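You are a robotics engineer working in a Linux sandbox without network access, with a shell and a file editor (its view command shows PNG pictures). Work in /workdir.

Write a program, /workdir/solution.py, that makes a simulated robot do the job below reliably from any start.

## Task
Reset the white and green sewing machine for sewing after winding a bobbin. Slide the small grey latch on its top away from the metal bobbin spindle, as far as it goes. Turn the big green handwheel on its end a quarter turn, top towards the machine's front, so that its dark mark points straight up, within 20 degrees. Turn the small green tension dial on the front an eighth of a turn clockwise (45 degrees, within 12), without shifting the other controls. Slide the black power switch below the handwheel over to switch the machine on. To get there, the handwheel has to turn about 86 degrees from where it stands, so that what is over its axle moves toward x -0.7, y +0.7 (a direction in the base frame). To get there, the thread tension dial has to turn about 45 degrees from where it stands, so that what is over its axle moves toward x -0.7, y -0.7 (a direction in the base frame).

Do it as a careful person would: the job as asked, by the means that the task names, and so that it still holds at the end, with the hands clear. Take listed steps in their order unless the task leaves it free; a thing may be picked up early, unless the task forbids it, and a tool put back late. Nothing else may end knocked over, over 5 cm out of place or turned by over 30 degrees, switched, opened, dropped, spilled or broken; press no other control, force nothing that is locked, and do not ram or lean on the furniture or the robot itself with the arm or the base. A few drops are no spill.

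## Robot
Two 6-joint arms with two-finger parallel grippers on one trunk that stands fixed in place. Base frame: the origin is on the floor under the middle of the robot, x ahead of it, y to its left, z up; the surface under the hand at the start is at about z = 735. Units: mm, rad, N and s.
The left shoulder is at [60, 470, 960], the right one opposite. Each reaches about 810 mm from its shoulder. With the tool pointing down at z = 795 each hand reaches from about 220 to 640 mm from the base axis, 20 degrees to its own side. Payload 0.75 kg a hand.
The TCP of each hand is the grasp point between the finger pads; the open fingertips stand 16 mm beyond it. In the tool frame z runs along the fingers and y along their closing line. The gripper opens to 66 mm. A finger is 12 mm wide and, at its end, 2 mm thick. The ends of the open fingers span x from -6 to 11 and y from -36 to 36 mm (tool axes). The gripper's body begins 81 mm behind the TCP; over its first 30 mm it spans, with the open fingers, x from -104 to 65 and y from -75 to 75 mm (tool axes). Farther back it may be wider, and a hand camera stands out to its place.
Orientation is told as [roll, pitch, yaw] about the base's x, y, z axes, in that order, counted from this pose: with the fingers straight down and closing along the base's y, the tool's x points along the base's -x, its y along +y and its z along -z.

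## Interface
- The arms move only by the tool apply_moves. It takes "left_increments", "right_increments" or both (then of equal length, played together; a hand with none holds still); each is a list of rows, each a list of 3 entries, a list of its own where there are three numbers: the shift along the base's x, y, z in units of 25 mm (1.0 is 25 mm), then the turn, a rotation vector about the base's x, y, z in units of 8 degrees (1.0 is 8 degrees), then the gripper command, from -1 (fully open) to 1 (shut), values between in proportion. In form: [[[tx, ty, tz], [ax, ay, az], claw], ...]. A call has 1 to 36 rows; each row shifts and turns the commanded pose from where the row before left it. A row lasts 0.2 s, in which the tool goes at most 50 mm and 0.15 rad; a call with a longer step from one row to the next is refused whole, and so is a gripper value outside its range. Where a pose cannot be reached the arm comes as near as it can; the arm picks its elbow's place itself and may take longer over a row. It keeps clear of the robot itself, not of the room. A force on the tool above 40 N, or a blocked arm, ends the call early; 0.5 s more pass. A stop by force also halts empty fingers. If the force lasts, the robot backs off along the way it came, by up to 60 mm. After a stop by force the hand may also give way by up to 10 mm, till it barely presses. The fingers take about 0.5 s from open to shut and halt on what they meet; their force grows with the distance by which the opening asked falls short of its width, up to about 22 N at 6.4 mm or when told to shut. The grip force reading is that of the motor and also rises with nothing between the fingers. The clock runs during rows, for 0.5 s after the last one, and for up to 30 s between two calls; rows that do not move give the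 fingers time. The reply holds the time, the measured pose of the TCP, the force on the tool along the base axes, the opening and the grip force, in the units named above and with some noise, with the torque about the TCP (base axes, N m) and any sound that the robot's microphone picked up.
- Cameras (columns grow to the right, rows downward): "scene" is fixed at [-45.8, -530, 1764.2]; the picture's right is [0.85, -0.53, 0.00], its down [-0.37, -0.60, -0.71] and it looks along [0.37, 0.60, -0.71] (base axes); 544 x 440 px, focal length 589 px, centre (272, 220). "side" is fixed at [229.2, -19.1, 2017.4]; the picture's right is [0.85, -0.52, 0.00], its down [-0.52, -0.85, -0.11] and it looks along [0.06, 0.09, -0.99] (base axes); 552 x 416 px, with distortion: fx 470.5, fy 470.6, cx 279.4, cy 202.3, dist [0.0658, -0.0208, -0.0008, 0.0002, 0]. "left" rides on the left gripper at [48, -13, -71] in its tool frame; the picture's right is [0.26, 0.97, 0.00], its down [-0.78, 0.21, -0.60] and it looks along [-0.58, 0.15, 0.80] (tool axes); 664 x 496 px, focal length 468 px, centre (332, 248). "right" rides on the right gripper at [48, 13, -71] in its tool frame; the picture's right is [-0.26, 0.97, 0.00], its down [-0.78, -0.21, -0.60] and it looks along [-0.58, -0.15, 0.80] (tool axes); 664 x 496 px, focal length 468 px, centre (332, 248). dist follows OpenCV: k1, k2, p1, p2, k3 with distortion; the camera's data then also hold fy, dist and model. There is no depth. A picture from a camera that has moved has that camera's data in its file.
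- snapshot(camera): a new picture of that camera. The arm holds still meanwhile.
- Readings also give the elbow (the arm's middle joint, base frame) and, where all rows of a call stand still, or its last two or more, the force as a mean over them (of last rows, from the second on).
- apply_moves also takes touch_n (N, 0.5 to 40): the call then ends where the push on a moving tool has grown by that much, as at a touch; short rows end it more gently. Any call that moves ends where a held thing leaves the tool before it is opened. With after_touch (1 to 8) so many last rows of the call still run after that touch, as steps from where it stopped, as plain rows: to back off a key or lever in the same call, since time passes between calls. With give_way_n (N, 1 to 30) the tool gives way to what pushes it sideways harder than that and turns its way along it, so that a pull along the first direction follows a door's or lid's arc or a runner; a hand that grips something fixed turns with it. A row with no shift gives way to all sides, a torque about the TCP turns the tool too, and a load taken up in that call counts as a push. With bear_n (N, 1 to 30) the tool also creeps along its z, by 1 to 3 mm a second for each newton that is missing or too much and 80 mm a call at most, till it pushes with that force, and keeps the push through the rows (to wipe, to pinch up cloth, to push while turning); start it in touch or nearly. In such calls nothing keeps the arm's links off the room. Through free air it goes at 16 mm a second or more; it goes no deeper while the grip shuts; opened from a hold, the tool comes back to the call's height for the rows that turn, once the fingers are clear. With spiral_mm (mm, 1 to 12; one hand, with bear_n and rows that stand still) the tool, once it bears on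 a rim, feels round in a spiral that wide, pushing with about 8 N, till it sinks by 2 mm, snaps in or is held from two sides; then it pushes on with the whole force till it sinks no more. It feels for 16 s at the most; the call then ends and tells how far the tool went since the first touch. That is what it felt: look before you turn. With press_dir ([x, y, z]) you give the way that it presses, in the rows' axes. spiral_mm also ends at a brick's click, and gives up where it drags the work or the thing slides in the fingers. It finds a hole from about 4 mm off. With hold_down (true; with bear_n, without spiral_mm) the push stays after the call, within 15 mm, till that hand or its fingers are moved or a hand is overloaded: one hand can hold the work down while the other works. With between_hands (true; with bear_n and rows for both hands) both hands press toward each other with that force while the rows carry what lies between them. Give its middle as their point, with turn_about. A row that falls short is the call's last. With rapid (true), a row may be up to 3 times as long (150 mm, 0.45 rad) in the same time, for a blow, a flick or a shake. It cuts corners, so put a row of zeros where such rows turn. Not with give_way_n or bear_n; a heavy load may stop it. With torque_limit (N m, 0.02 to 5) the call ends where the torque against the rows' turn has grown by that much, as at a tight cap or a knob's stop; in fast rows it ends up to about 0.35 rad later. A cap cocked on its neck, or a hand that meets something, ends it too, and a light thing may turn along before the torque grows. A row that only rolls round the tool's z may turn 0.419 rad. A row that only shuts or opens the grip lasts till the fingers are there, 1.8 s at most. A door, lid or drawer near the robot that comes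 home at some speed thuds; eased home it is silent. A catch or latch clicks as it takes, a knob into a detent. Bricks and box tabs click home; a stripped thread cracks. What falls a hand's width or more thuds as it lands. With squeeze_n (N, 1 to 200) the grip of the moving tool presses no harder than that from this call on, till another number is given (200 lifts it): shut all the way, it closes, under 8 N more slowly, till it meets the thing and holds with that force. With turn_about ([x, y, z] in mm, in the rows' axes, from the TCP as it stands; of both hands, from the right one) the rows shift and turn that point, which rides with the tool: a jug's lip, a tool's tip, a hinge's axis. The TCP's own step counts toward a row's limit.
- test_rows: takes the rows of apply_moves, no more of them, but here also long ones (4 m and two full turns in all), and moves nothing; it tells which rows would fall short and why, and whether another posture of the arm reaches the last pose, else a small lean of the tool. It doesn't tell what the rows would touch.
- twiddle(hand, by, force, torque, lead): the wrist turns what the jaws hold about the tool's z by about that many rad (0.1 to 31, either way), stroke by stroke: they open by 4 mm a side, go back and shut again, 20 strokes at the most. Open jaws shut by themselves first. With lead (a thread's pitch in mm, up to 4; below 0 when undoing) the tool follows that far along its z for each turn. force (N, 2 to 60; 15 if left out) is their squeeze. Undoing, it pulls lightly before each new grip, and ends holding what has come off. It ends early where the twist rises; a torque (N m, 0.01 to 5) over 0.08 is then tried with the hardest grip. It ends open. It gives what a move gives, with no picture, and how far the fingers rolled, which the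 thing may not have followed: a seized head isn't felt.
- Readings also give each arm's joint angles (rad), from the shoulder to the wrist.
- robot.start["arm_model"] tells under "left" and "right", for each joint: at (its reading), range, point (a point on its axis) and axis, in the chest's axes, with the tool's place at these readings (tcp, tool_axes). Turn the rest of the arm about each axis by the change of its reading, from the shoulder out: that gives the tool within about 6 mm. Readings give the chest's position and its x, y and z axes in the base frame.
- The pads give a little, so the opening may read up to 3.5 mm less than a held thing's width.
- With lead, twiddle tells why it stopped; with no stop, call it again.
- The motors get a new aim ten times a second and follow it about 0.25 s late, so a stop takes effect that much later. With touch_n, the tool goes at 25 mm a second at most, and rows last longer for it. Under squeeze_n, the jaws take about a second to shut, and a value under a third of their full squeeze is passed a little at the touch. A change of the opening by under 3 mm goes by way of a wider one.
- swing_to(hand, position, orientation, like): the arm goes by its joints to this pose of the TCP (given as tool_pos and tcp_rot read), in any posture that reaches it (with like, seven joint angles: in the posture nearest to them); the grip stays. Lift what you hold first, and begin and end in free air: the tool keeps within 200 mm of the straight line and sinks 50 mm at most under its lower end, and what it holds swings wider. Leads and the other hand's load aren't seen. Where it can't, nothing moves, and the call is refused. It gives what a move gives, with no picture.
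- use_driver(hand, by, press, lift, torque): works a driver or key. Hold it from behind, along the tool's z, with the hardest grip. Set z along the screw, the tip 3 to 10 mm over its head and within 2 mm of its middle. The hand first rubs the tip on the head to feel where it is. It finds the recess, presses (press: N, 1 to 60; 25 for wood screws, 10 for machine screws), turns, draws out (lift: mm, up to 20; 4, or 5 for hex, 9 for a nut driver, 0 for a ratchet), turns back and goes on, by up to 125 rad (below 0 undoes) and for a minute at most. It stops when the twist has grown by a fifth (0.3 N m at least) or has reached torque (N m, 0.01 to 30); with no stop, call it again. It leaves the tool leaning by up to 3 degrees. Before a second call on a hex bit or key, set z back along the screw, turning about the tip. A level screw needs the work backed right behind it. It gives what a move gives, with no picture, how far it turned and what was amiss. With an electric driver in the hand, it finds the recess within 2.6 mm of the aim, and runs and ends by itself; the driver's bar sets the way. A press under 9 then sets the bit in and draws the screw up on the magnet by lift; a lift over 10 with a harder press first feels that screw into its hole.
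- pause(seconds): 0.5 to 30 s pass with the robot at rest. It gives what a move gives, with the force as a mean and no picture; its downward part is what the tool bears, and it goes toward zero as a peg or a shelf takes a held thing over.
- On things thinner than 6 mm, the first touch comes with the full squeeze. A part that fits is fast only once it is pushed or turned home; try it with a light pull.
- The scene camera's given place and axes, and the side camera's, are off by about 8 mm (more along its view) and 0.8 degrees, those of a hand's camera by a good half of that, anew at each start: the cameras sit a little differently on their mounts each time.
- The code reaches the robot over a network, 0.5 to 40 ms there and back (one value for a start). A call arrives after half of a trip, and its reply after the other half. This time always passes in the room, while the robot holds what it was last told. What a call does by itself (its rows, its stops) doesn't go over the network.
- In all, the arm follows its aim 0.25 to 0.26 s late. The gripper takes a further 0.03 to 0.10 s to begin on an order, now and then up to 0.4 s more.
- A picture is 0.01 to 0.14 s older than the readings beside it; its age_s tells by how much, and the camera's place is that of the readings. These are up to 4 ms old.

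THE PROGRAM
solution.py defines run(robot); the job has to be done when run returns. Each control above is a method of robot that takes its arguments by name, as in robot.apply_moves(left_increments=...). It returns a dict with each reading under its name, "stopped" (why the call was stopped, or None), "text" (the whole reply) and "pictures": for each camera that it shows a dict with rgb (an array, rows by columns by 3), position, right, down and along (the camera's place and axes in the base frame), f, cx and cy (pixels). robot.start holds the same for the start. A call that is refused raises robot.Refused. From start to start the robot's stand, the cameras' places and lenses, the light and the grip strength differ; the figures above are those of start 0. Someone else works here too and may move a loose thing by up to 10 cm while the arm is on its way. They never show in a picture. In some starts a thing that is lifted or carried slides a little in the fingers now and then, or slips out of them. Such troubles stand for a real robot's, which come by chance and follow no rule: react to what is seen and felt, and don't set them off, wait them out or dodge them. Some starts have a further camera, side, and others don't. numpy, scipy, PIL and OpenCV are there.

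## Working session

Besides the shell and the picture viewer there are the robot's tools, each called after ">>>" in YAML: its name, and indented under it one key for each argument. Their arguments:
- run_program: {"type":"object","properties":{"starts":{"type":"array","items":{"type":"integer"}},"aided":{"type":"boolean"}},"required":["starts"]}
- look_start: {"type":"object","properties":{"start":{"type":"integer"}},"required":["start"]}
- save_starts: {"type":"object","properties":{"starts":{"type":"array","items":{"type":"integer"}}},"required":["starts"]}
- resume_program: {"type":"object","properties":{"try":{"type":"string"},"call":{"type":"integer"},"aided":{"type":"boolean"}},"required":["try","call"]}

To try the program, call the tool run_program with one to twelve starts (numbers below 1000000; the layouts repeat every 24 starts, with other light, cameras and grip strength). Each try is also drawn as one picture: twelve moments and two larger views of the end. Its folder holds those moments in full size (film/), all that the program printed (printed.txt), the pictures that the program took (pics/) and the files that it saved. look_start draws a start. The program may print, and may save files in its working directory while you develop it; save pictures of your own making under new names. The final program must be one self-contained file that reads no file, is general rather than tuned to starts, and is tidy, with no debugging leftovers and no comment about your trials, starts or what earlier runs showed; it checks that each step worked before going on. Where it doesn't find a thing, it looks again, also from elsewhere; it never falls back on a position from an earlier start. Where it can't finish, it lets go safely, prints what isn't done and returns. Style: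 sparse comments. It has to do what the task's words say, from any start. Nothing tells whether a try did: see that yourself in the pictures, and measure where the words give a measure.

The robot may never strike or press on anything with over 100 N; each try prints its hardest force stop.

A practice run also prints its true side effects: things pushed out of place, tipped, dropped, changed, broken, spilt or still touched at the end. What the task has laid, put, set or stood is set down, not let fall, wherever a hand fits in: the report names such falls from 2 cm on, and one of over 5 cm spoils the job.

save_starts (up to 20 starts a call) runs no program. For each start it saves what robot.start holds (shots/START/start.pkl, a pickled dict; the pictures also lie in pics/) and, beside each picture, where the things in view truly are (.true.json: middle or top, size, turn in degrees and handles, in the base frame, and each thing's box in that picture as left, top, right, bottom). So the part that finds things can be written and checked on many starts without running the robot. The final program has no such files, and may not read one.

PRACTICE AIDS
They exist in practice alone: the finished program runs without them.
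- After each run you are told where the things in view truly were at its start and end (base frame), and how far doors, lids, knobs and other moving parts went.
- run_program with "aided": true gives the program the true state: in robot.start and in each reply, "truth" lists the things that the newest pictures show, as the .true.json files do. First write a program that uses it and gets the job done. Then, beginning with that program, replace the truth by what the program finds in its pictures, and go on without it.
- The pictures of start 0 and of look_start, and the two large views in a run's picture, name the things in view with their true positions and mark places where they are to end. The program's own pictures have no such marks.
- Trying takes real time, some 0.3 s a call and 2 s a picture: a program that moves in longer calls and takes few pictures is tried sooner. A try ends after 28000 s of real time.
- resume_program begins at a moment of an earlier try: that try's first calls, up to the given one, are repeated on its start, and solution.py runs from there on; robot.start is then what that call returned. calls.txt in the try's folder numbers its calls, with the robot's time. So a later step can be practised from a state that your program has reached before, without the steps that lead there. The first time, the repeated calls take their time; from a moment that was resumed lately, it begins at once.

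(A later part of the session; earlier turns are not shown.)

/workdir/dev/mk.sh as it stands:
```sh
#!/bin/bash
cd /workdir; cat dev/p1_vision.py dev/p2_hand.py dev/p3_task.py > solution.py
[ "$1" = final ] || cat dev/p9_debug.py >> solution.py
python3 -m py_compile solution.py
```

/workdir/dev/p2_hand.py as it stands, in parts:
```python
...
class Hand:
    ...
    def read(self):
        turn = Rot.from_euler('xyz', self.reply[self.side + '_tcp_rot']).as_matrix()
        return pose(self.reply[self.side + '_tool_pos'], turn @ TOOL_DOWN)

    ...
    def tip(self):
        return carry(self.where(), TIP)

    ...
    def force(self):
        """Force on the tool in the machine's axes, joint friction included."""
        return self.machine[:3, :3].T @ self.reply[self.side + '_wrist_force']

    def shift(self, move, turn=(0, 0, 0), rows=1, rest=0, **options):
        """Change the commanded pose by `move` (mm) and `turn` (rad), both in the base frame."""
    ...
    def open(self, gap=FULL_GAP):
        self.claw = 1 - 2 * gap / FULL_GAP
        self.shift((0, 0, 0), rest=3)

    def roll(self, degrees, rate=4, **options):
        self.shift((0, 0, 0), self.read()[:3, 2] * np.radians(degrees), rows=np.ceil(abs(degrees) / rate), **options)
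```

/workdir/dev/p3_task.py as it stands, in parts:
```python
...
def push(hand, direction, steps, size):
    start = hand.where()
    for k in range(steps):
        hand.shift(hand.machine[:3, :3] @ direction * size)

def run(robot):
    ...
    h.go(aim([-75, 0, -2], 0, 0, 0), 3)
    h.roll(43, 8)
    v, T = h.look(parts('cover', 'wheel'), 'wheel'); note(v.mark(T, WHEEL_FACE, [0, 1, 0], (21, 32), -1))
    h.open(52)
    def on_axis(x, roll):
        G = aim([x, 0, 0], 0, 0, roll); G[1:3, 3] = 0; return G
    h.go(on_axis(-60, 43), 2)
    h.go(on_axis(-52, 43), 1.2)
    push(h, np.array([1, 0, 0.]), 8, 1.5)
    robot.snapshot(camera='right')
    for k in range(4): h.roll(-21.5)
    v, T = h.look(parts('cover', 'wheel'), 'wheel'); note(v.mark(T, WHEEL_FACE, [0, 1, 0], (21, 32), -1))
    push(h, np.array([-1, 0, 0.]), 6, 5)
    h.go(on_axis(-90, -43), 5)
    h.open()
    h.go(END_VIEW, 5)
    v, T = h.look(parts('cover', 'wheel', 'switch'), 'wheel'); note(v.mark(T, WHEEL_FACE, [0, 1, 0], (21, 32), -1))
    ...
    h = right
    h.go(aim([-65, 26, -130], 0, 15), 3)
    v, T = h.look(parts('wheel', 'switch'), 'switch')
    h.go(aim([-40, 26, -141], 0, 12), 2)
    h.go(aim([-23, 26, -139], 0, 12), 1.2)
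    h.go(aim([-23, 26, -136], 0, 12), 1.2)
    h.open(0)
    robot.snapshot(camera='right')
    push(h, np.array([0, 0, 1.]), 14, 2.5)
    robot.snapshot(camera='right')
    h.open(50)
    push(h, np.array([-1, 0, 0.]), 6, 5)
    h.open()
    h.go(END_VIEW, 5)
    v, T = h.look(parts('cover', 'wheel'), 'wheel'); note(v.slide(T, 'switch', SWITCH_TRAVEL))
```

```bash
cd /workdir && ls runs/006_start0 && cat runs/006_start0/trace.txt && cat runs/006_start0/printed.txt | tail -30
```

```text
calls.txt
film
film.png
looks.pkl
pics
printed.txt
solution.py
trace.txt
# latch
1 r shift [207.  214.2 -32. ] tip [-197.4   -1.3  153.1] rot [-0.1 58.5  0.4] F [-6.9 -2.2 -2.5] Mz 0.05 gap 65.8 | 7.0 273.7 -0.0 -0.0 
3 r shift [99.8  3.2 -1.3] tip [-92.8  -1.7 145.5] rot [-1.1 52.2 -1.7] F [-12.7  -1.6  -5.8] Mz 0.02 gap 65.8 | 7.0 273.7 -0.0 -0.0 
# 2.7755575615628914e-16
5 r shift [ 52.    1.6 -39.4] tip [-35.6  -0.5 110.5] rot [-0.3 44.3 -0.2] F [0.8 0.4 6.4] Mz -0.02 gap 65.8 | 7.0 273.7 -0.0 -0.0 
6 r shift [-4.   1.1 -5.4] tip [-38.2  -0.8 101.4] rot [-0.4 45.  -0.2] F [5.9 0.3 6.7] Mz -0.02 gap 65.8 | 7.0 273.7 -0.0 -0.0 
7 r shift [-1.8  0.6  3.6] tip [-38.7  -0.8 100.7] rot [-0.3 45.1 -0.2] F [ 5.3 -0.4  0.9] Mz 0.03 gap 65.8 | 7.0 273.7 -0.0 -0.0 
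8 r shift [-1.4  0.5  4.3] tip [-40.9   0.6  98.3] rot [ 0.3 46.   0. ] F [ 3.5  0.9 -2.1] Mz -0.05 gap 65.8 | 7.0 273.7 -0.0 -0.0 
9 r shift [ 0.4 -1.   6.5] tip [-40.9  -1.2  98.8] rot [-0.4 45.9 -0.2] F [ 2.5 -0.1 -5.3] Mz 0.02 gap 65.8 | 7.0 273.7 -0.0 -0.0 
10 r shift [0.6 0.7 6.1] tip [-38.6  -0.4 104.5] rot [-0.2 45.1 -0.2] F [ 0.2 -0.9 -8.3] Mz -0.04 gap 65.8 | 7.0 273.7 -0.0 -0.0 
# 0.1250000000000004
12 r shift [ 45.2   0.7 -24.8] tip [ 1.7  0.8 94.2] rot [ 0.7 43.6  0.7] F [-14.7  -1.4  -3.3] Mz -0.06 gap 65.8 | 7.0 273.7 -0.0 -0.0 
13 r shift [  6.1   0.1 -15.8] tip [ 7.8  0.6 79. ] rot [ 0.4 44.5  0.2] F [-15.9  -1.2  -4. ] Mz 0.08 gap 65.8 | 7.0 273.7 -0.0 -0.0 
14 r shift [-6.4  0.4 -9.1] tip [ 5.3 -1.4 71.4] rot [-0.2 45.2  0. ] F [6.  0.8 5.2] Mz 0.03 gap 65.8 | 7.0 273.7 -0.0 -0.0 
15 r shift [-4.3  1.7 -1.5] tip [ 3.  -0.8 65.3] rot [-0.5 44.8 -0.3] F [17.4  1.1  6.8] Mz -0.00 gap 65.8 | 7.0 273.7 -0.0 -0.0 
16 r shift [-2.1  0.5  4.7] tip [ 0.6  0.4 65.2] rot [-0.2 45.2 -0.4] F [11.6  0.5 -0.3] Mz -0.11 gap 65.8 | 7.0 273.7 -0.0 -0.0 
17 r shift [ 0.1 -0.8  4.7] tip [-0.9  0.7 65.3] rot [-0.1 45.6 -0.3] F [ 5.2 -0.6 -3.1] Mz -0.07 gap 65.8 | 7.0 273.7 -0.0 -0.0 
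18 r shift [ 1.6 -1.1  4.6] tip [-0.6  1.1 67.8] rot [ 0.2 45.7  0.2] F [-4.  -0.6 -7. ] Mz -0.01 gap 65.8 | 7.0 273.7 -0.0 -0.0 
19 r shift [ 1.3 -1.2  2.1] tip [ 0.7  1.2 69.3] rot [ 0.1 45.3  0.1] F [ 1.3  0.2 -4.5] Mz 0.02 gap 65.8 | 7.0 273.7 -0.0 -0.0 
20 r shift [ 0.2 -1.2  0.5] tip [ 1.3  0.3 70.6] rot [ 0.1 45.   0. ] F [ 5.8  0.8 -2.3] Mz 0.02 gap 65.8 | 7.0 273.7 -0.0 -0.0 
21 r shift [0. 0. 0.] tip [ 2.4  0.3 71.5] rot [ 0.2 44.6  0.2] F [11.7  1.7 -0.3] Mz 0.10 gap 19.2 | 6.9 273.7 -0.0 -0.0 
23 r shift [-1.5 -0.   0. ] tip [ 2.3  0.2 71.5] rot [ 0.2 44.6  0.2] F [18.6  3.1  2.2] Mz 0.12 gap 19.2 | 6.8 273.7 -0.0 -0.0 
24 r shift [-1.5 -0.   0. ] tip [ 1.4  0.1 71.6] rot [ 0.2 44.6  0.2] F [19.1  3.1  3.8] Mz 0.11 gap 19.2 | 5.7 273.7 -0.0 -0.0 
25 r shift [-1.5 -0.   0. ] tip [-1.   0.4 71.7] rot [ 0.2 44.6  0.2] F [19.9  3.8  3.3] Mz 0.11 gap 19.2 | 3.6 273.7 -0.0 -0.0 
26 r shift [-1.5 -0.   0. ] tip [-1.7  0.4 71.7] rot [ 0.2 44.6  0.1] F [20.4  3.1  3. ] Mz 0.09 gap 19.2 | 2.8 273.7 -0.0 -0.0 
27 r shift [-1.5 -0.   0. ] tip [-3.5  0.2 71.7] rot [ 0.3 44.6  0.1] F [19.1  2.6  2.9] Mz 0.11 gap 19.2 | 1.0 273.7 -0.0 -0.0 
28 r shift [-1.5 -0.   0. ] tip [-4.7  0.3 71.7] rot [ 0.2 44.4  0.1] F [23.4  4.4  2.8] Mz 0.09 gap 19.2 | -0.0 273.7 -0.0 -0.0 
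29 r shift [-1.5 -0.   0. ] tip [-4.8  0.3 71.8] rot [ 0.2 44.3  0.2] F [25.7  4.1  2.2] Mz 0.11 gap 19.2 | -0.0 273.7 -0.0 -0.0 
30 r shift [-1.5 -0.   0. ] tip [-5.   0.3 71.9] rot [ 0.3 44.   0.1] F [33.6  3.5  2.3] Mz 0.12 gap 19.2 | -0.0 273.7 -0.0 -0.0 
31 r shift [-1.5 -0.   0. ] tip [-5.1  0.3 71.9] rot [ 0.3 43.9  0.2] F [37.9  3.4  1.9] Mz 0.11 gap 19.2 | -0.0 273.7 -0.0 -0.0 
32 r shift [-1.5 -0.   0. ] tip [-4.8  0.4 71.8] rot [ 0.2 43.6  0.1] F [ 6.8 -0.2  0.5] Mz 0.08 gap 19.2 | -0.0 273.7 -0.0 -0.0 
Traceback (most recent call last):
  File "solution.py", line 654, in run
    try: _run(_Proxy(robot))
         ~~~~^^^^^^^^^^^^^^^
  File "solution.py", line 550, in run
    push(h, np.array([-1, 0, 0.]), 12, 1.5)
    ~~~~^^^^^^^^^^^^^^^^^^^^^^^^^^^^^^^^^^^
  File "solution.py", line 532, in push
    hand.shift(hand.machine[:3, :3] @ direction * size)
    ~~~~~~~~~~^^^^^^^^^^^^^^^^^^^^^^^^^^^^^^^^^^^^^^^^^
  File "solution.py", line 635, in g
    try: return f(h, *a, **k)
                ~^^^^^^^^^^^^
  File "solution.py", line 480, in shift
    raise Setback('the %s arm was stopped: %s' % (self.side, self.reply['stopped']))
<run_path>.Setback: the right arm was stopped: stopped in row 1 (right hand): the force on the tool passed its limit at 40 N (the readings are from after the stop); the commanded pose is now the measured one
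```

```bash
cd /workdir && python3 - <<'E'
s=open('dev/p2_hand.py').read()
s=s.replace('''    def roll(self''','''    def push(self, direction, least, most, step, force):
        """Creep along a direction until the tool stalls after `least` mm, has gone `most` or meets `force`."""
        start, gone, idle = self.tip(), 0., 0
        for _ in range(30):
            self.shift(self.machine[:3, :3] @ direction * step)
            before, gone = gone, (self.tip() - start) @ direction
            idle = idle + 1 if gone - before < .25 * step else 0
            if gone > most or (gone > least and idle > 1) or -self.force() @ direction > force:
                break
        return gone

    def roll(self''')
open('dev/p2_hand.py','w').write(s)
s=open('dev/p3_task.py').read()
s=s.replace("push(h, np.array([-1, 0, 0.]), 12, 1.5)","h.push(np.array([-1, 0, 0.]), 5, 12, 1.5, 32)")
s=s.replace("push(h, np.array([1, 0, 0.]), 8, 1.5)","h.push(np.array([1, 0, 0.]), 3, 14, 1.5, 32)")
s=s.replace("push(h, np.array([0, 0, 1.]), 14, 2.5)","h.push(np.array([0, 0, 1.]), 8, 15, 2.5, 25)")
open('dev/p3_task.py','w').write(s)
E
dev/mk.sh
```

```text
(no output)
```

>>> run_program:
  starts: [0]
  aided: true

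```text
start 0: the program ran to its end; ended at 127 s after 130 calls; force stops 0; side effects: none; picture: runs/007_start0/film.png
truly, at the start (base frame, mm): bobbin winder latch middle [430.0, -30.0, 1027.0], slid to 7.0 (shut 0.0, open 7.0); handwheel middle [405.0, -54.0, 957.0], turned to 273.7 degrees (shut 0.0, open 360.0); thread tension dial middle [565.0, 194.0, 961.0], turned to -0.0 degrees (shut -120.0, open 120.0); sewing machine power switch middle [394.0, -29.0, 821.0], slid to -0.0 (shut 0.0, open 10.0); speed slider middle [456.0, 83.0, 814.0], slid to 0.0 (shut 0.0, open 58.0); embroidery hoop middle [377.0, -541.0, 739.0], turned 55.0 degrees; bobbin middle [441.0, -415.0, 741.0], turned -45.0 degrees; bobbin middle [417.0, -375.0, 741.0], turned -45.0 degrees
truly, at the end (base frame, mm): bobbin winder latch middle [427.0, -34.0, 1027.0], slid to 0.0 (shut 0.0, open 7.0); handwheel middle [407.0, -53.0, 957.0], turned to 337.8 degrees (shut 0.0, open 360.0); thread tension dial middle [566.0, 195.0, 961.0], turned to 44.7 degrees (shut -120.0, open 120.0); sewing machine power switch middle [395.0, -28.0, 831.0], slid to 9.9 (shut 0.0, open 10.0); speed slider middle [458.0, 84.0, 814.0], slid to 0.0 (shut 0.0, open 58.0); needle up-down key middle [613.0, 234.0, 948.0], slid to -0.0 (shut 0.0, open 2.0); start key middle [634.0, 255.0, 948.0], slid to -0.0 (shut 0.0, open 2.0); lilac sample middle [606.0, 192.0, 852.0]; sewing machine middle [561.0, 151.0, 884.0], turned -135.0 degrees; foot pedal middle [603.0, 186.0, 830.0], turned -123.0 degrees; bobbin winder shaft middle [445.0, -15.0, 1023.0], turned to 0.0 degrees (shut 0.0, open 360.0); bobbin middle [417.0, -375.0, 741.0], turned -45.0 degrees; leather strap middle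 [437.0, 369.0, 671.0]; bobbin middle [441.0, -415.0, 741.0], turned -45.0 degrees; leather strap middle [447.0, 393.0, 665.0]; sewing machine cord middle [574.0, -346.0, 747.0]
truly, parts that move: bobbin winder latch slides from 0 (shut) to 7 (open) mm: 7 at the start, -0 to 7 on the way, 0 at the end; handwheel turns from 0 (shut) to 360 (open) degrees: 273.7 at the start, 273.7 to 338.5 on the way, 337.8 at the end; thread tension dial turns from -120 (shut) to 120 (open) degrees: -0 at the start, -0 to 44.7 on the way, 44.7 at the end; sewing machine power switch slides from 0 (shut) to 10 (open) mm: -0 at the start, -0 to 10 on the way, 9.9 at the end; speed slider slides from 0 (shut) to 58 (open) mm: 0 at the start, 0 to 0 on the way, 0 at the end; bobbin winder shaft turns from 0 (shut) to 360 (open) degrees: -0 at the start, -0 to -0 on the way, 0 at the end; needle up-down key slides from 0 (shut) to 2 (open) mm: -0 at the start, -0 to -0 on the way, -0 at the end; start key slides from 0 (shut) to 2 (open) mm: -0 at the start, -0 to -0 on the way, -0 at the end
```

```bash
cd /workdir && sed -n '28,200p' runs/007_start0/trace.txt | cut -c1-190 | sed 's/  */ /g'
```

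```text
30 r shift [0. 0. 0.] tip [-9.6 0. 72.6] rot [-0. 44.8 -0.1] F [17.1 1.4 0.5] Mz -0.07 gap 50.3 | 0.0 273.7 0.0 -0.0 
31 r shift [-16.1 -1. 26.9] tip [-25.5 -0.8 99. ] rot [-0.3 44.9 0. ] F [12. 1. -1.5] Mz -0.01 gap 50.3 | 0.0 273.7 0.0 -0.0 
32 r shift [0. 0. 0.] tip [-26.6 -0. 98.8] rot [-0.2 45.2 -0.1] F [ 7.1 -0.2 -3.7] Mz -0.09 gap 65.7 | 0.0 273.7 0.0 -0.0 
33 r shift [-65.1 0.3 46.4] tip [-90.6 0.5 145.1] rot [ 0.7 52. 0.3] F [ 1.4 -0.6 -7.7] Mz 0.01 gap 65.7 | 0.0 273.7 0.0 -0.0 
# 0.9750000000000012
# wheel
35 r shift [-68.2 5.3 -27.1] tip [-161.8 6.4 129. ] rot [ 0.5 51.6 0.5] F [11.7 1.7 6.2] Mz 0.04 gap 65.7 | 0.0 273.7 0.0 -0.0 
36 r shift [ 1.8 -5.9 -9.3] tip [-162.2 1.9 122.5] rot [ 0.1 51.6 -0.2] F [9.4 3.6 6.4] Mz -0.01 gap 65.7 | 0.0 273.7 0.0 -0.0 
37 r swing_to tip [-149.5 9.4 -106.3] rot [-0. 25.5 0.1] F [ 3.8 -0.7 7. ] Mz -0.03 gap 65.7 | 0.0 273.7 0.0 -0.0 
# -85.36404237530147
39 r shift [ 45.7 -14.8 97.2] tip [-103.9 -9.9 -10.5] rot [-2.2 1.2 -0.7] F [-7.6 0. 6. ] Mz 0.01 gap 65.7 | 0.0 273.7 0.0 -0.0 
40 r shift [3.5 8.5 9.1] tip [-99.8 -2.1 -3.2] rot [-0.2 -0.3 0.1] F [-7.4 -0.3 -1.6] Mz 0.03 gap 65.7 | 0.0 273.7 0.0 -0.0 
41 r shift [24.7 2.4 2. ] tip [-75.5 0.6 5.6] rot [-0.2 -1. 0.5] F [-10.8 -0.8 4.6] Mz 0.04 gap 65.7 | 0.0 273.7 0.0 -0.0 
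42 r shift [ 0.7 0. -7.4] tip [-74.4 1.5 -3. ] rot [ 0.5 -0.1 -0.3] F [-9.8 0.2 4.7] Mz 0.04 gap 65.7 | 0.0 273.7 0.0 -0.0 
43 r shift [0. 0. 0.] tip [-73.9 1.8 -5.8] rot [-0.2 1.1 42.2] F [-5.1 -3. 2.6] Mz -0.05 gap 65.7 | 0.0 273.7 0.0 -0.0 
# -85.84445706406485
45 r shift [0. 0. 0.] tip [-75.1 4.7 -3.8] rot [ 0.5 0.8 42.4] F [-3.7 -1.7 0. ] Mz -0.02 gap 51.9 | 0.0 273.7 0.0 -0.0 
46 r shift [15. -3.2 2.2] tip [-62.3 2.9 0.5] rot [-0.1 -0. 42.9] F [-10.5 -1.4 5.3] Mz -0.04 gap 51.9 | 0.0 273.7 0.0 -0.0 
47 r shift [ 2.4 -1.3 -2.1] tip [-58.9 1.8 -2.1] rot [ 0. 0. 42.9] F [-11.1 -0. 5.7] Mz -0.04 gap 51.9 | 0.0 273.7 0.0 -0.0 
48 r shift [ 6.8 -0.4 0.8] tip [-51.3 1.1 -0.3] rot [-0.1 -0.2 42.9] F [-11.7 -0.7 4. ] Mz 0.03 gap 51.9 | 0.0 273.7 0.0 -0.0 
49 r shift [-0.6 0.4 -1.1] tip [-51.4 0.9 -1.6] rot [-0.1 -0. 42.9] F [-6.4 0.5 6.5] Mz 0.05 gap 51.9 | 0.0 273.7 0.0 -0.0 
50 r shift [1.5 0. 0. ] tip [-51.2 1.1 -2.8] rot [-0.1 0. 42.9] F [-10.9 -0.5 5.9] Mz -0.00 gap 51.9 | 0.0 273.7 0.0 -0.0 
51 r shift [1.5 0. 0. ] tip [-49.5 1.4 -3. ] rot [-0.1 -0. 42.9] F [-11.2 -1.2 4.4] Mz 0.01 gap 51.9 | 0.0 273.7 0.0 -0.0 
52 r shift [1.5 0. 0. ] tip [-48.1 0.9 -2.3] rot [-0. -0.1 42.9] F [-16.3 -1.6 5.7] Mz -0.04 gap 52.0 | -0.0 273.7 0.0 -0.0 
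53 r shift [1.5 0. 0. ] tip [-47.9 0.8 -2.5] rot [-0.1 -0.1 42.9] F [-24.8 -2.6 5.9] Mz -0.05 gap 51.8 | -0.0 273.7 0.0 -0.0 
54 r shift [1.5 0. 0. ] tip [-47.6 0.7 -2.6] rot [-0.1 0. 42.9] F [-33.9 -1.5 7.8] Mz -0.01 gap 51.2 | 0.0 273.7 0.0 -0.0 
56 r shift [0. 0. 0.] tip [-47.7 1.3 -7.4] rot [ 0.1 0.8 22.3] F [-32.9 -2.2 5.3] Mz 0.08 gap 51.2 | 0.0 284.2 0.0 -0.0 
57 r shift [0. 0. 0.] tip [-47.4 -1.1 -9.2] rot [0.1 1. 0.9] F [-27.5 0.6 3.5] Mz 0.06 gap 52.0 | 0.0 302.0 0.0 -0.0 
58 r shift [0. 0. 0.] tip [-47.1 -4.3 -8.9] rot [ 0.5 0.8 -20.7] F [-25.4 -1.6 3.6] Mz 0.03 gap 52.2 | 0.0 322.1 0.0 -0.0 
59 r shift [0. 0. 0.] tip [-46.4 -7.6 -9. ] rot [ 0.6 0.9 -41.8] F [-28.4 -1. 0.1] Mz 0.18 gap 52.7 | 0.0 338.5 0.0 -0.0 
# -21.928868429681614
61 r shift [-5. -0. 0.] tip [-47.6 -8. -8.7] rot [ 1.1 1. -42. ] F [-2. -0.6 -1.5] Mz 0.07 gap 52.7 | 0.0 338.3 -0.0 -0.0 
62 r shift [-5. -0. 0.] tip [-52.1 -5.8 -13.5] rot [ 1.7 1.7 -42.4] F [10.9 0.3 -6.1] Mz 0.06 gap 52.3 | 0.0 337.7 -0.0 -0.0 
63 r shift [-5. -0. 0.] tip [-57.6 -5.2 -17.1] rot [ 1.7 2. -42.6] F [12.2 0.7 -9.5] Mz 0.01 gap 52.3 | 0.0 337.7 -0.0 -0.0 
64 r shift [-5. -0. 0.] tip [-61.7 -4.4 -16.3] rot [ 1.8 2. -42.6] F [12.6 1. -9.9] Mz 0.03 gap 52.3 | 0.0 337.7 -0.0 -0.0 
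65 r shift [-5. -0. 0.] tip [-66.6 -4.7 -14.4] rot [ 1.8 1.9 -42.6] F [11.7 0.1 -9.2] Mz -0.02 gap 52.3 | 0.0 337.7 -0.0 -0.0 
66 r shift [-5. -0. 0.] tip [-71.7 -4.8 -14.7] rot [ 1.9 2. -42.6] F [11.5 0.3 -8.6] Mz 0.03 gap 52.3 | 0.0 337.7 -0.0 -0.0 
67 r shift [-18.6 2.5 12.7] tip [-89.4 -2.4 0.4] rot [ -0.1 0.1 -43.4] F [12.1 0.5 -9.4] Mz -0.07 gap 52.3 | 0.0 337.7 -0.0 -0.0 
68 r shift [0. 0. 0.] tip [-89.9 -2.9 1.7] rot [ -0.2 -0.4 -43.4] F [ 10.1 1. -10. ] Mz -0.00 gap 66.0 | 0.0 337.7 -0.0 -0.0 
69 r shift [-56. 19.8 -99.2] tip [-151.3 19.2 -98.2] rot [ 0.5 24.8 -0.5] F [ 6.4 1.6 -8.9] Mz 0.03 gap 66.0 | 0.0 337.7 -0.0 -0.0 
70 r shift [ 1.2 -8.5 -7.4] tip [-149.9 14.3 -98.8] rot [ 0.8 24.3 0.6] F [3.8 1.5 7.5] Mz 0.09 gap 66.0 | 0.0 337.7 -0.0 -0.0 
71 r shift [ 0. -3.5 -6.4] tip [-150.6 9.6 -104. ] rot [ 0.3 25. 0.3] F [-1.5 0.8 5.5] Mz 0.03 gap 66.0 | 0.0 337.7 -0.0 -0.0 
# -21.828991978710008
# dial
73 l shift [ -4.3 -228. -31.5] tip [253.4 219.5 151.2] rot [-80. 60.8 -0.4] F [-5.1 11.5 -7.1] Mz 0.02 gap 66.2 | 0.0 337.7 -0.0 -0.0 
75 l swing_to tip [252.8 158.6 10.5] rot [-90. 9.8 0.3] F [-0.3 -1. 5. ] Mz -0.04 gap 66.2 | 0.0 337.7 -0.0 -0.0 
# -0.8891149556677647
77 l shift [ -4.1 -53.3 -11.2] tip [253.3 98.5 -3.2] rot [-90.2 1.4 -22.6] F [-5.6 9.7 6.3] Mz 0.12 gap 66.2 | 0.0 337.7 -0.0 -0.0 
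78 l shift [ 0.6 -3.3 6.8] tip [254.1 95.5 4.1] rot [-90.2 0. -22.3] F [-5.1 9.3 6.4] Mz 0.03 gap 66.2 | 0.0 337.7 -0.0 -0.0 
# -1.2981012622758215
80 l shift [ 0.4 -18.7 -1.5] tip [253.9 76.4 5.6] rot [-89.9 -0.4 -22.1] F [-4.6 12.5 4.6] Mz 0.01 gap 66.2 | 0.0 337.8 -0.0 -0.0 
81 l shift [ 0.2 -0.4 -2.5] tip [253.7 74.4 3. ] rot [-90.2 0. -21.8] F [-5.1 11.9 4.7] Mz -0.04 gap 66.2 | 0.0 337.8 -0.0 -0.0 
82 l shift [ 0.3 1.6 -0.1] tip [255.3 74. 4. ] rot [-89.8 -0.1 -21.8] F [-1. 1.7 5.3] Mz 0.03 gap 66.2 | 0.0 337.8 -0.0 -0.0 
83 l shift [-1.2 1.9 -1. ] tip [254.4 75.3 1.8] rot [-90. 0.1 -22.2] F [ 2.3 -4.8 2.9] Mz 0.01 gap 66.2 | 0.0 337.8 -0.0 -0.0 
84 l shift [ -0.4 -15.2 1.5] tip [253.7 64.1 3.3] rot [-90.1 -0.1 -22.2] F [-5. 11.7 4.8] Mz -0.02 gap 66.2 | 0.0 337.8 -0.0 -0.0 
85 l shift [ 0.3 -4.1 -0.2] tip [254.2 59.7 2.7] rot [-90. 0.3 -22. ] F [-5.1 11.8 4.7] Mz -0.05 gap 66.2 | 0.0 337.8 -0.0 -0.0 
86 l shift [0. 0. 0.] tip [253.9 59.3 2.3] rot [-90.1 0.3 -22.1] F [-5.8 14.6 5. ] Mz -0.15 gap 37.4 | 0.0 337.8 0.1 -0.0 
# -1.4977017757598503
88 l shift [0. 0. 0.] tip [254.3 59.3 2.8] rot [-90.2 0.3 -7.6] F [-8. 15.9 6.5] Mz -0.13 gap 37.4 | 0.0 337.8 14.7 -0.0 
89 l shift [0. 0. 0.] tip [254.5 59.2 3.1] rot [-90.1 0. 7.4] F [-5.1 11.3 4.2] Mz -0.11 gap 37.4 | 0.0 337.8 29.6 -0.0 
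90 l shift [0. 0. 0.] tip [254.2 59.4 3.5] rot [-90.6 -0.2 22.5] F [-6.8 9.8 4.9] Mz -0.07 gap 37.3 | 0.0 337.8 44.6 -0.0 
# 42.19973255901303
92 l shift [0. 0. 0.] tip [254.7 59.5 3. ] rot [-90.7 1. 22.7] F [-3.8 7.9 3.8] Mz -0.11 gap 65.9 | 0.0 337.8 44.7 -0.0 
93 l shift [0. 5. 0.] tip [255.4 61.7 0.7] rot [-90.7 1.2 22.9] F [ 1. -6.6 1.6] Mz -0.11 gap 65.9 | 0.0 337.8 44.7 -0.0 
94 l shift [0. 5. 0.] tip [255.2 65.9 -3.7] rot [-90.8 1.6 22.5] F [ 2.8 -7.8 -2.1] Mz -0.12 gap 65.9 | 0.0 337.8 44.7 -0.0 
95 l shift [0. 5. 0.] tip [255.1 70.8 -8.6] rot [-90.7 2. 22.3] F [ 4.6 -10.9 -4.7] Mz -0.08 gap 65.9 | 0.0 337.8 44.7 -0.0 
96 l shift [0. 5. 0.] tip [254.9 75.4 -12.5] rot [-90.8 2.3 22. ] F [ 5.1 -11.9 -7.4] Mz -0.10 gap 65.9 | 0.0 337.8 44.7 -0.0 
97 l shift [0. 5. 0.] tip [254.8 80.8 -14.2] rot [-90.7 2.5 21.9] F [ 5.1 -12.6 -8.6] Mz -0.05 gap 65.9 | 0.0 337.8 44.7 -0.0 
98 l shift [0. 5. 0.] tip [255.3 85.9 -12.9] rot [-90.8 2.4 21.9] F [ 5.1 -12.2 -10.2] Mz -0.05 gap 65.9 | 0.0 337.8 44.7 -0.0 
99 l shift [-1.2 74.4 22.5] tip [253. 159.4 13.2] rot [-89. 9.3 1. ] F [ 7.1 -9.8 -8.2] Mz 0.02 gap 65.9 | 0.0 337.8 44.7 -0.0 
# 42.96235028819089
# switch
101 r shift [ 85.4 17.4 -24.8] tip [ -67.6 21.6 -132.3] rot [-1.3 16.3 -0.3] F [-7.1 -2.7 8.5] Mz -0.01 gap 66.0 | 0.0 337.8 44.7 -0.0 
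102 r shift [2.4 3.8 2.4] tip [ -64. 25.8 -130.1] rot [-0.4 14.6 -0.6] F [-7.2 -2.7 8.3] Mz -0.03 gap 66.0 | 0.0 337.8 44.7 -0.0 
104 r shift [ 23.3 0.7 -11.1] tip [ -40.6 28.4 -140.7] rot [ 0.1 12.2 0.2] F [-7.2 -1.5 9.3] Mz -0.01 gap 66.0 | 0.0 337.8 44.7 -0.0 
105 r shift [ 0.6 -2.4 -0.5] tip [ -39.4 27. -141.5] rot [ 0.1 12. 0.2] F [-7.1 -1.5 9.3] Mz 0.06 gap 66.0 | 0.0 337.8 44.7 -0.0 
106 r shift [16.3 -1.3 2.8] tip [ -23.4 25.8 -138. ] rot [ 0.1 11.3 0.1] F [-10.9 -1.2 7.4] Mz 0.04 gap 66.0 | 0.0 337.8 44.7 -0.0 
107 r shift [0.4 0.1 2.2] tip [ -23.2 23.1 -142.7] rot [-0.6 12.6 -0.3] F [-5. -2. -0.2] Mz -0.03 gap 66.0 | 0.0 337.8 44.7 -0.0 
108 r shift [-0.1 2.1 6.8] tip [ -23.4 24.8 -143.9] rot [-0.2 13. -0.4] F [ 5. -0.1 -9.8] Mz -0.05 gap 66.0 | 0.0 337.8 44.7 -0.0 
109 r shift [0.1 0.4 7.7] tip [ -23.4 26.5 -139.6] rot [ 0.3 12.6 0.2] F [ 9.6 1.9 -11.7] Mz -0.01 gap 66.0 | 0.0 337.8 44.7 -0.0 
110 r shift [ 0.2 -0.7 3.4] tip [ -22.8 25.3 -136.1] rot [-0.3 11.7 0. ] F [ 8.6 0.3 -10.9] Mz -0.01 gap 66.0 | 0.0 337.8 44.7 -0.0 
111 r shift [0. 0. 0.] tip [ -22.9 25.9 -135.4] rot [-0.2 11.7 0. ] F [ 8.9 0.4 -6.6] Mz -0.06 gap 17.2 | 0.0 337.8 44.7 0.3 
113 r shift [0. 0. 2.5] tip [ -22.9 25.9 -134.4] rot [-0.1 11.7 0. ] F [ 7.7 2.3 -8.2] Mz -0.06 gap 17.2 | 0.0 337.8 44.7 1.5 
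114 r shift [0. 0. 2.5] tip [ -22.9 25.8 -131.5] rot [-0.1 11.7 0. ] F [ 7.4 0.7 -14.7] Mz -0.07 gap 17.2 | 0.0 337.8 44.7 4.1 
115 r shift [0. 0. 2.5] tip [ -22.9 26. -129.7] rot [-0.1 11.8 0.1] F [ 8. 1.2 -14.8] Mz -0.07 gap 17.2 | 0.0 337.8 44.7 6.0 
116 r shift [0. 0. 2.5] tip [ -22.7 26. -127.3] rot [-0.1 11.8 0. ] F [ 6.4 1.2 -14.2] Mz -0.04 gap 17.2 | 0.0 337.8 44.7 8.4 
117 r shift [0. 0. 2.5] tip [ -22.8 25.8 -125.9] rot [-0.2 11.9 0. ] F [ 9.5 1.1 -16.7] Mz -0.06 gap 17.2 | 0.0 337.8 44.7 10.0 
118 r shift [0. 0. 2.5] tip [ -22.9 25.8 -125.9] rot [-0.1 12.2 0. ] F [ 7. 0.2 -17.1] Mz -0.05 gap 17.2 | 0.0 337.8 44.7 10.0 
119 r shift [0. 0. 2.5] tip [ -23. 25.7 -125.9] rot [-0.3 12.6 0. ] F [ 11.9 1.7 -19.5] Mz -0.03 gap 17.2 | 0.0 337.8 44.7 10.0 
121 r shift [0. 0. 0.] tip [ -21.8 25.8 -118.8] rot [-0.2 11.9 -0.1] F [ 7. 0.5 -10. ] Mz 0.01 gap 50.2 | 0.0 337.8 44.7 10.0 
122 r shift [-5. -0. 0.] tip [ -25.3 26. -117.7] rot [-0.3 11.6 -0.3] F [ 10.5 1.9 -12.1] Mz -0.02 gap 50.2 | 0.0 337.8 44.7 10.0 
123 r shift [-5. -0. 0.] tip [ -30.8 27.1 -117.2] rot [-0.3 11.6 -0.3] F [ 11.6 1.1 -11.2] Mz -0.07 gap 50.2 | 0.0 337.8 44.7 10.0 
124 r shift [-5. -0. 0.] tip [ -35.5 26.8 -117. ] rot [-0.3 11.6 -0.4] F [ 10.8 1.8 -11.1] Mz -0.08 gap 50.2 | 0.0 337.8 44.7 10.0 
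125 r shift [-5. -0. 0.] tip [ -40.2 26.7 -116.7] rot [-0.3 11.6 -0.5] F [ 11.1 1.2 -11.6] Mz -0.09 gap 50.2 | 0.0 337.8 44.7 10.0 
126 r shift [-5. -0. 0.] tip [ -45. 26.2 -115.6] rot [-0.3 11.6 -0.5] F [ 10.4 0.6 -12. ] Mz -0.06 gap 50.2 | 0.0 337.8 44.7 10.0 
127 r shift [-5. -0. 0.] tip [ -49.9 25.9 -115.8] rot [-0.4 11.6 -0.4] F [ 9.5 0.5 -11.8] Mz -0.05 gap 50.2 | 0.0 337.8 44.7 10.0 
128 r shift [0. 0. 0.] tip [ -50.6 25.9 -114.7] rot [-0.4 11.5 -0.1] F [ 8.5 1.4 -11.7] Mz -0.07 gap 65.8 | 0.0 337.8 44.7 10.0 
129 r shift [-98.1 -16.7 9.1] tip [-149.8 12.1 -101.1] rot [ 1.6 23.9 0.5] F [ 7. 3.7 -11.7] Mz 0.06 gap 65.8 | 0.0 337.8 44.7 9.9 
# 0.900000000000001
```

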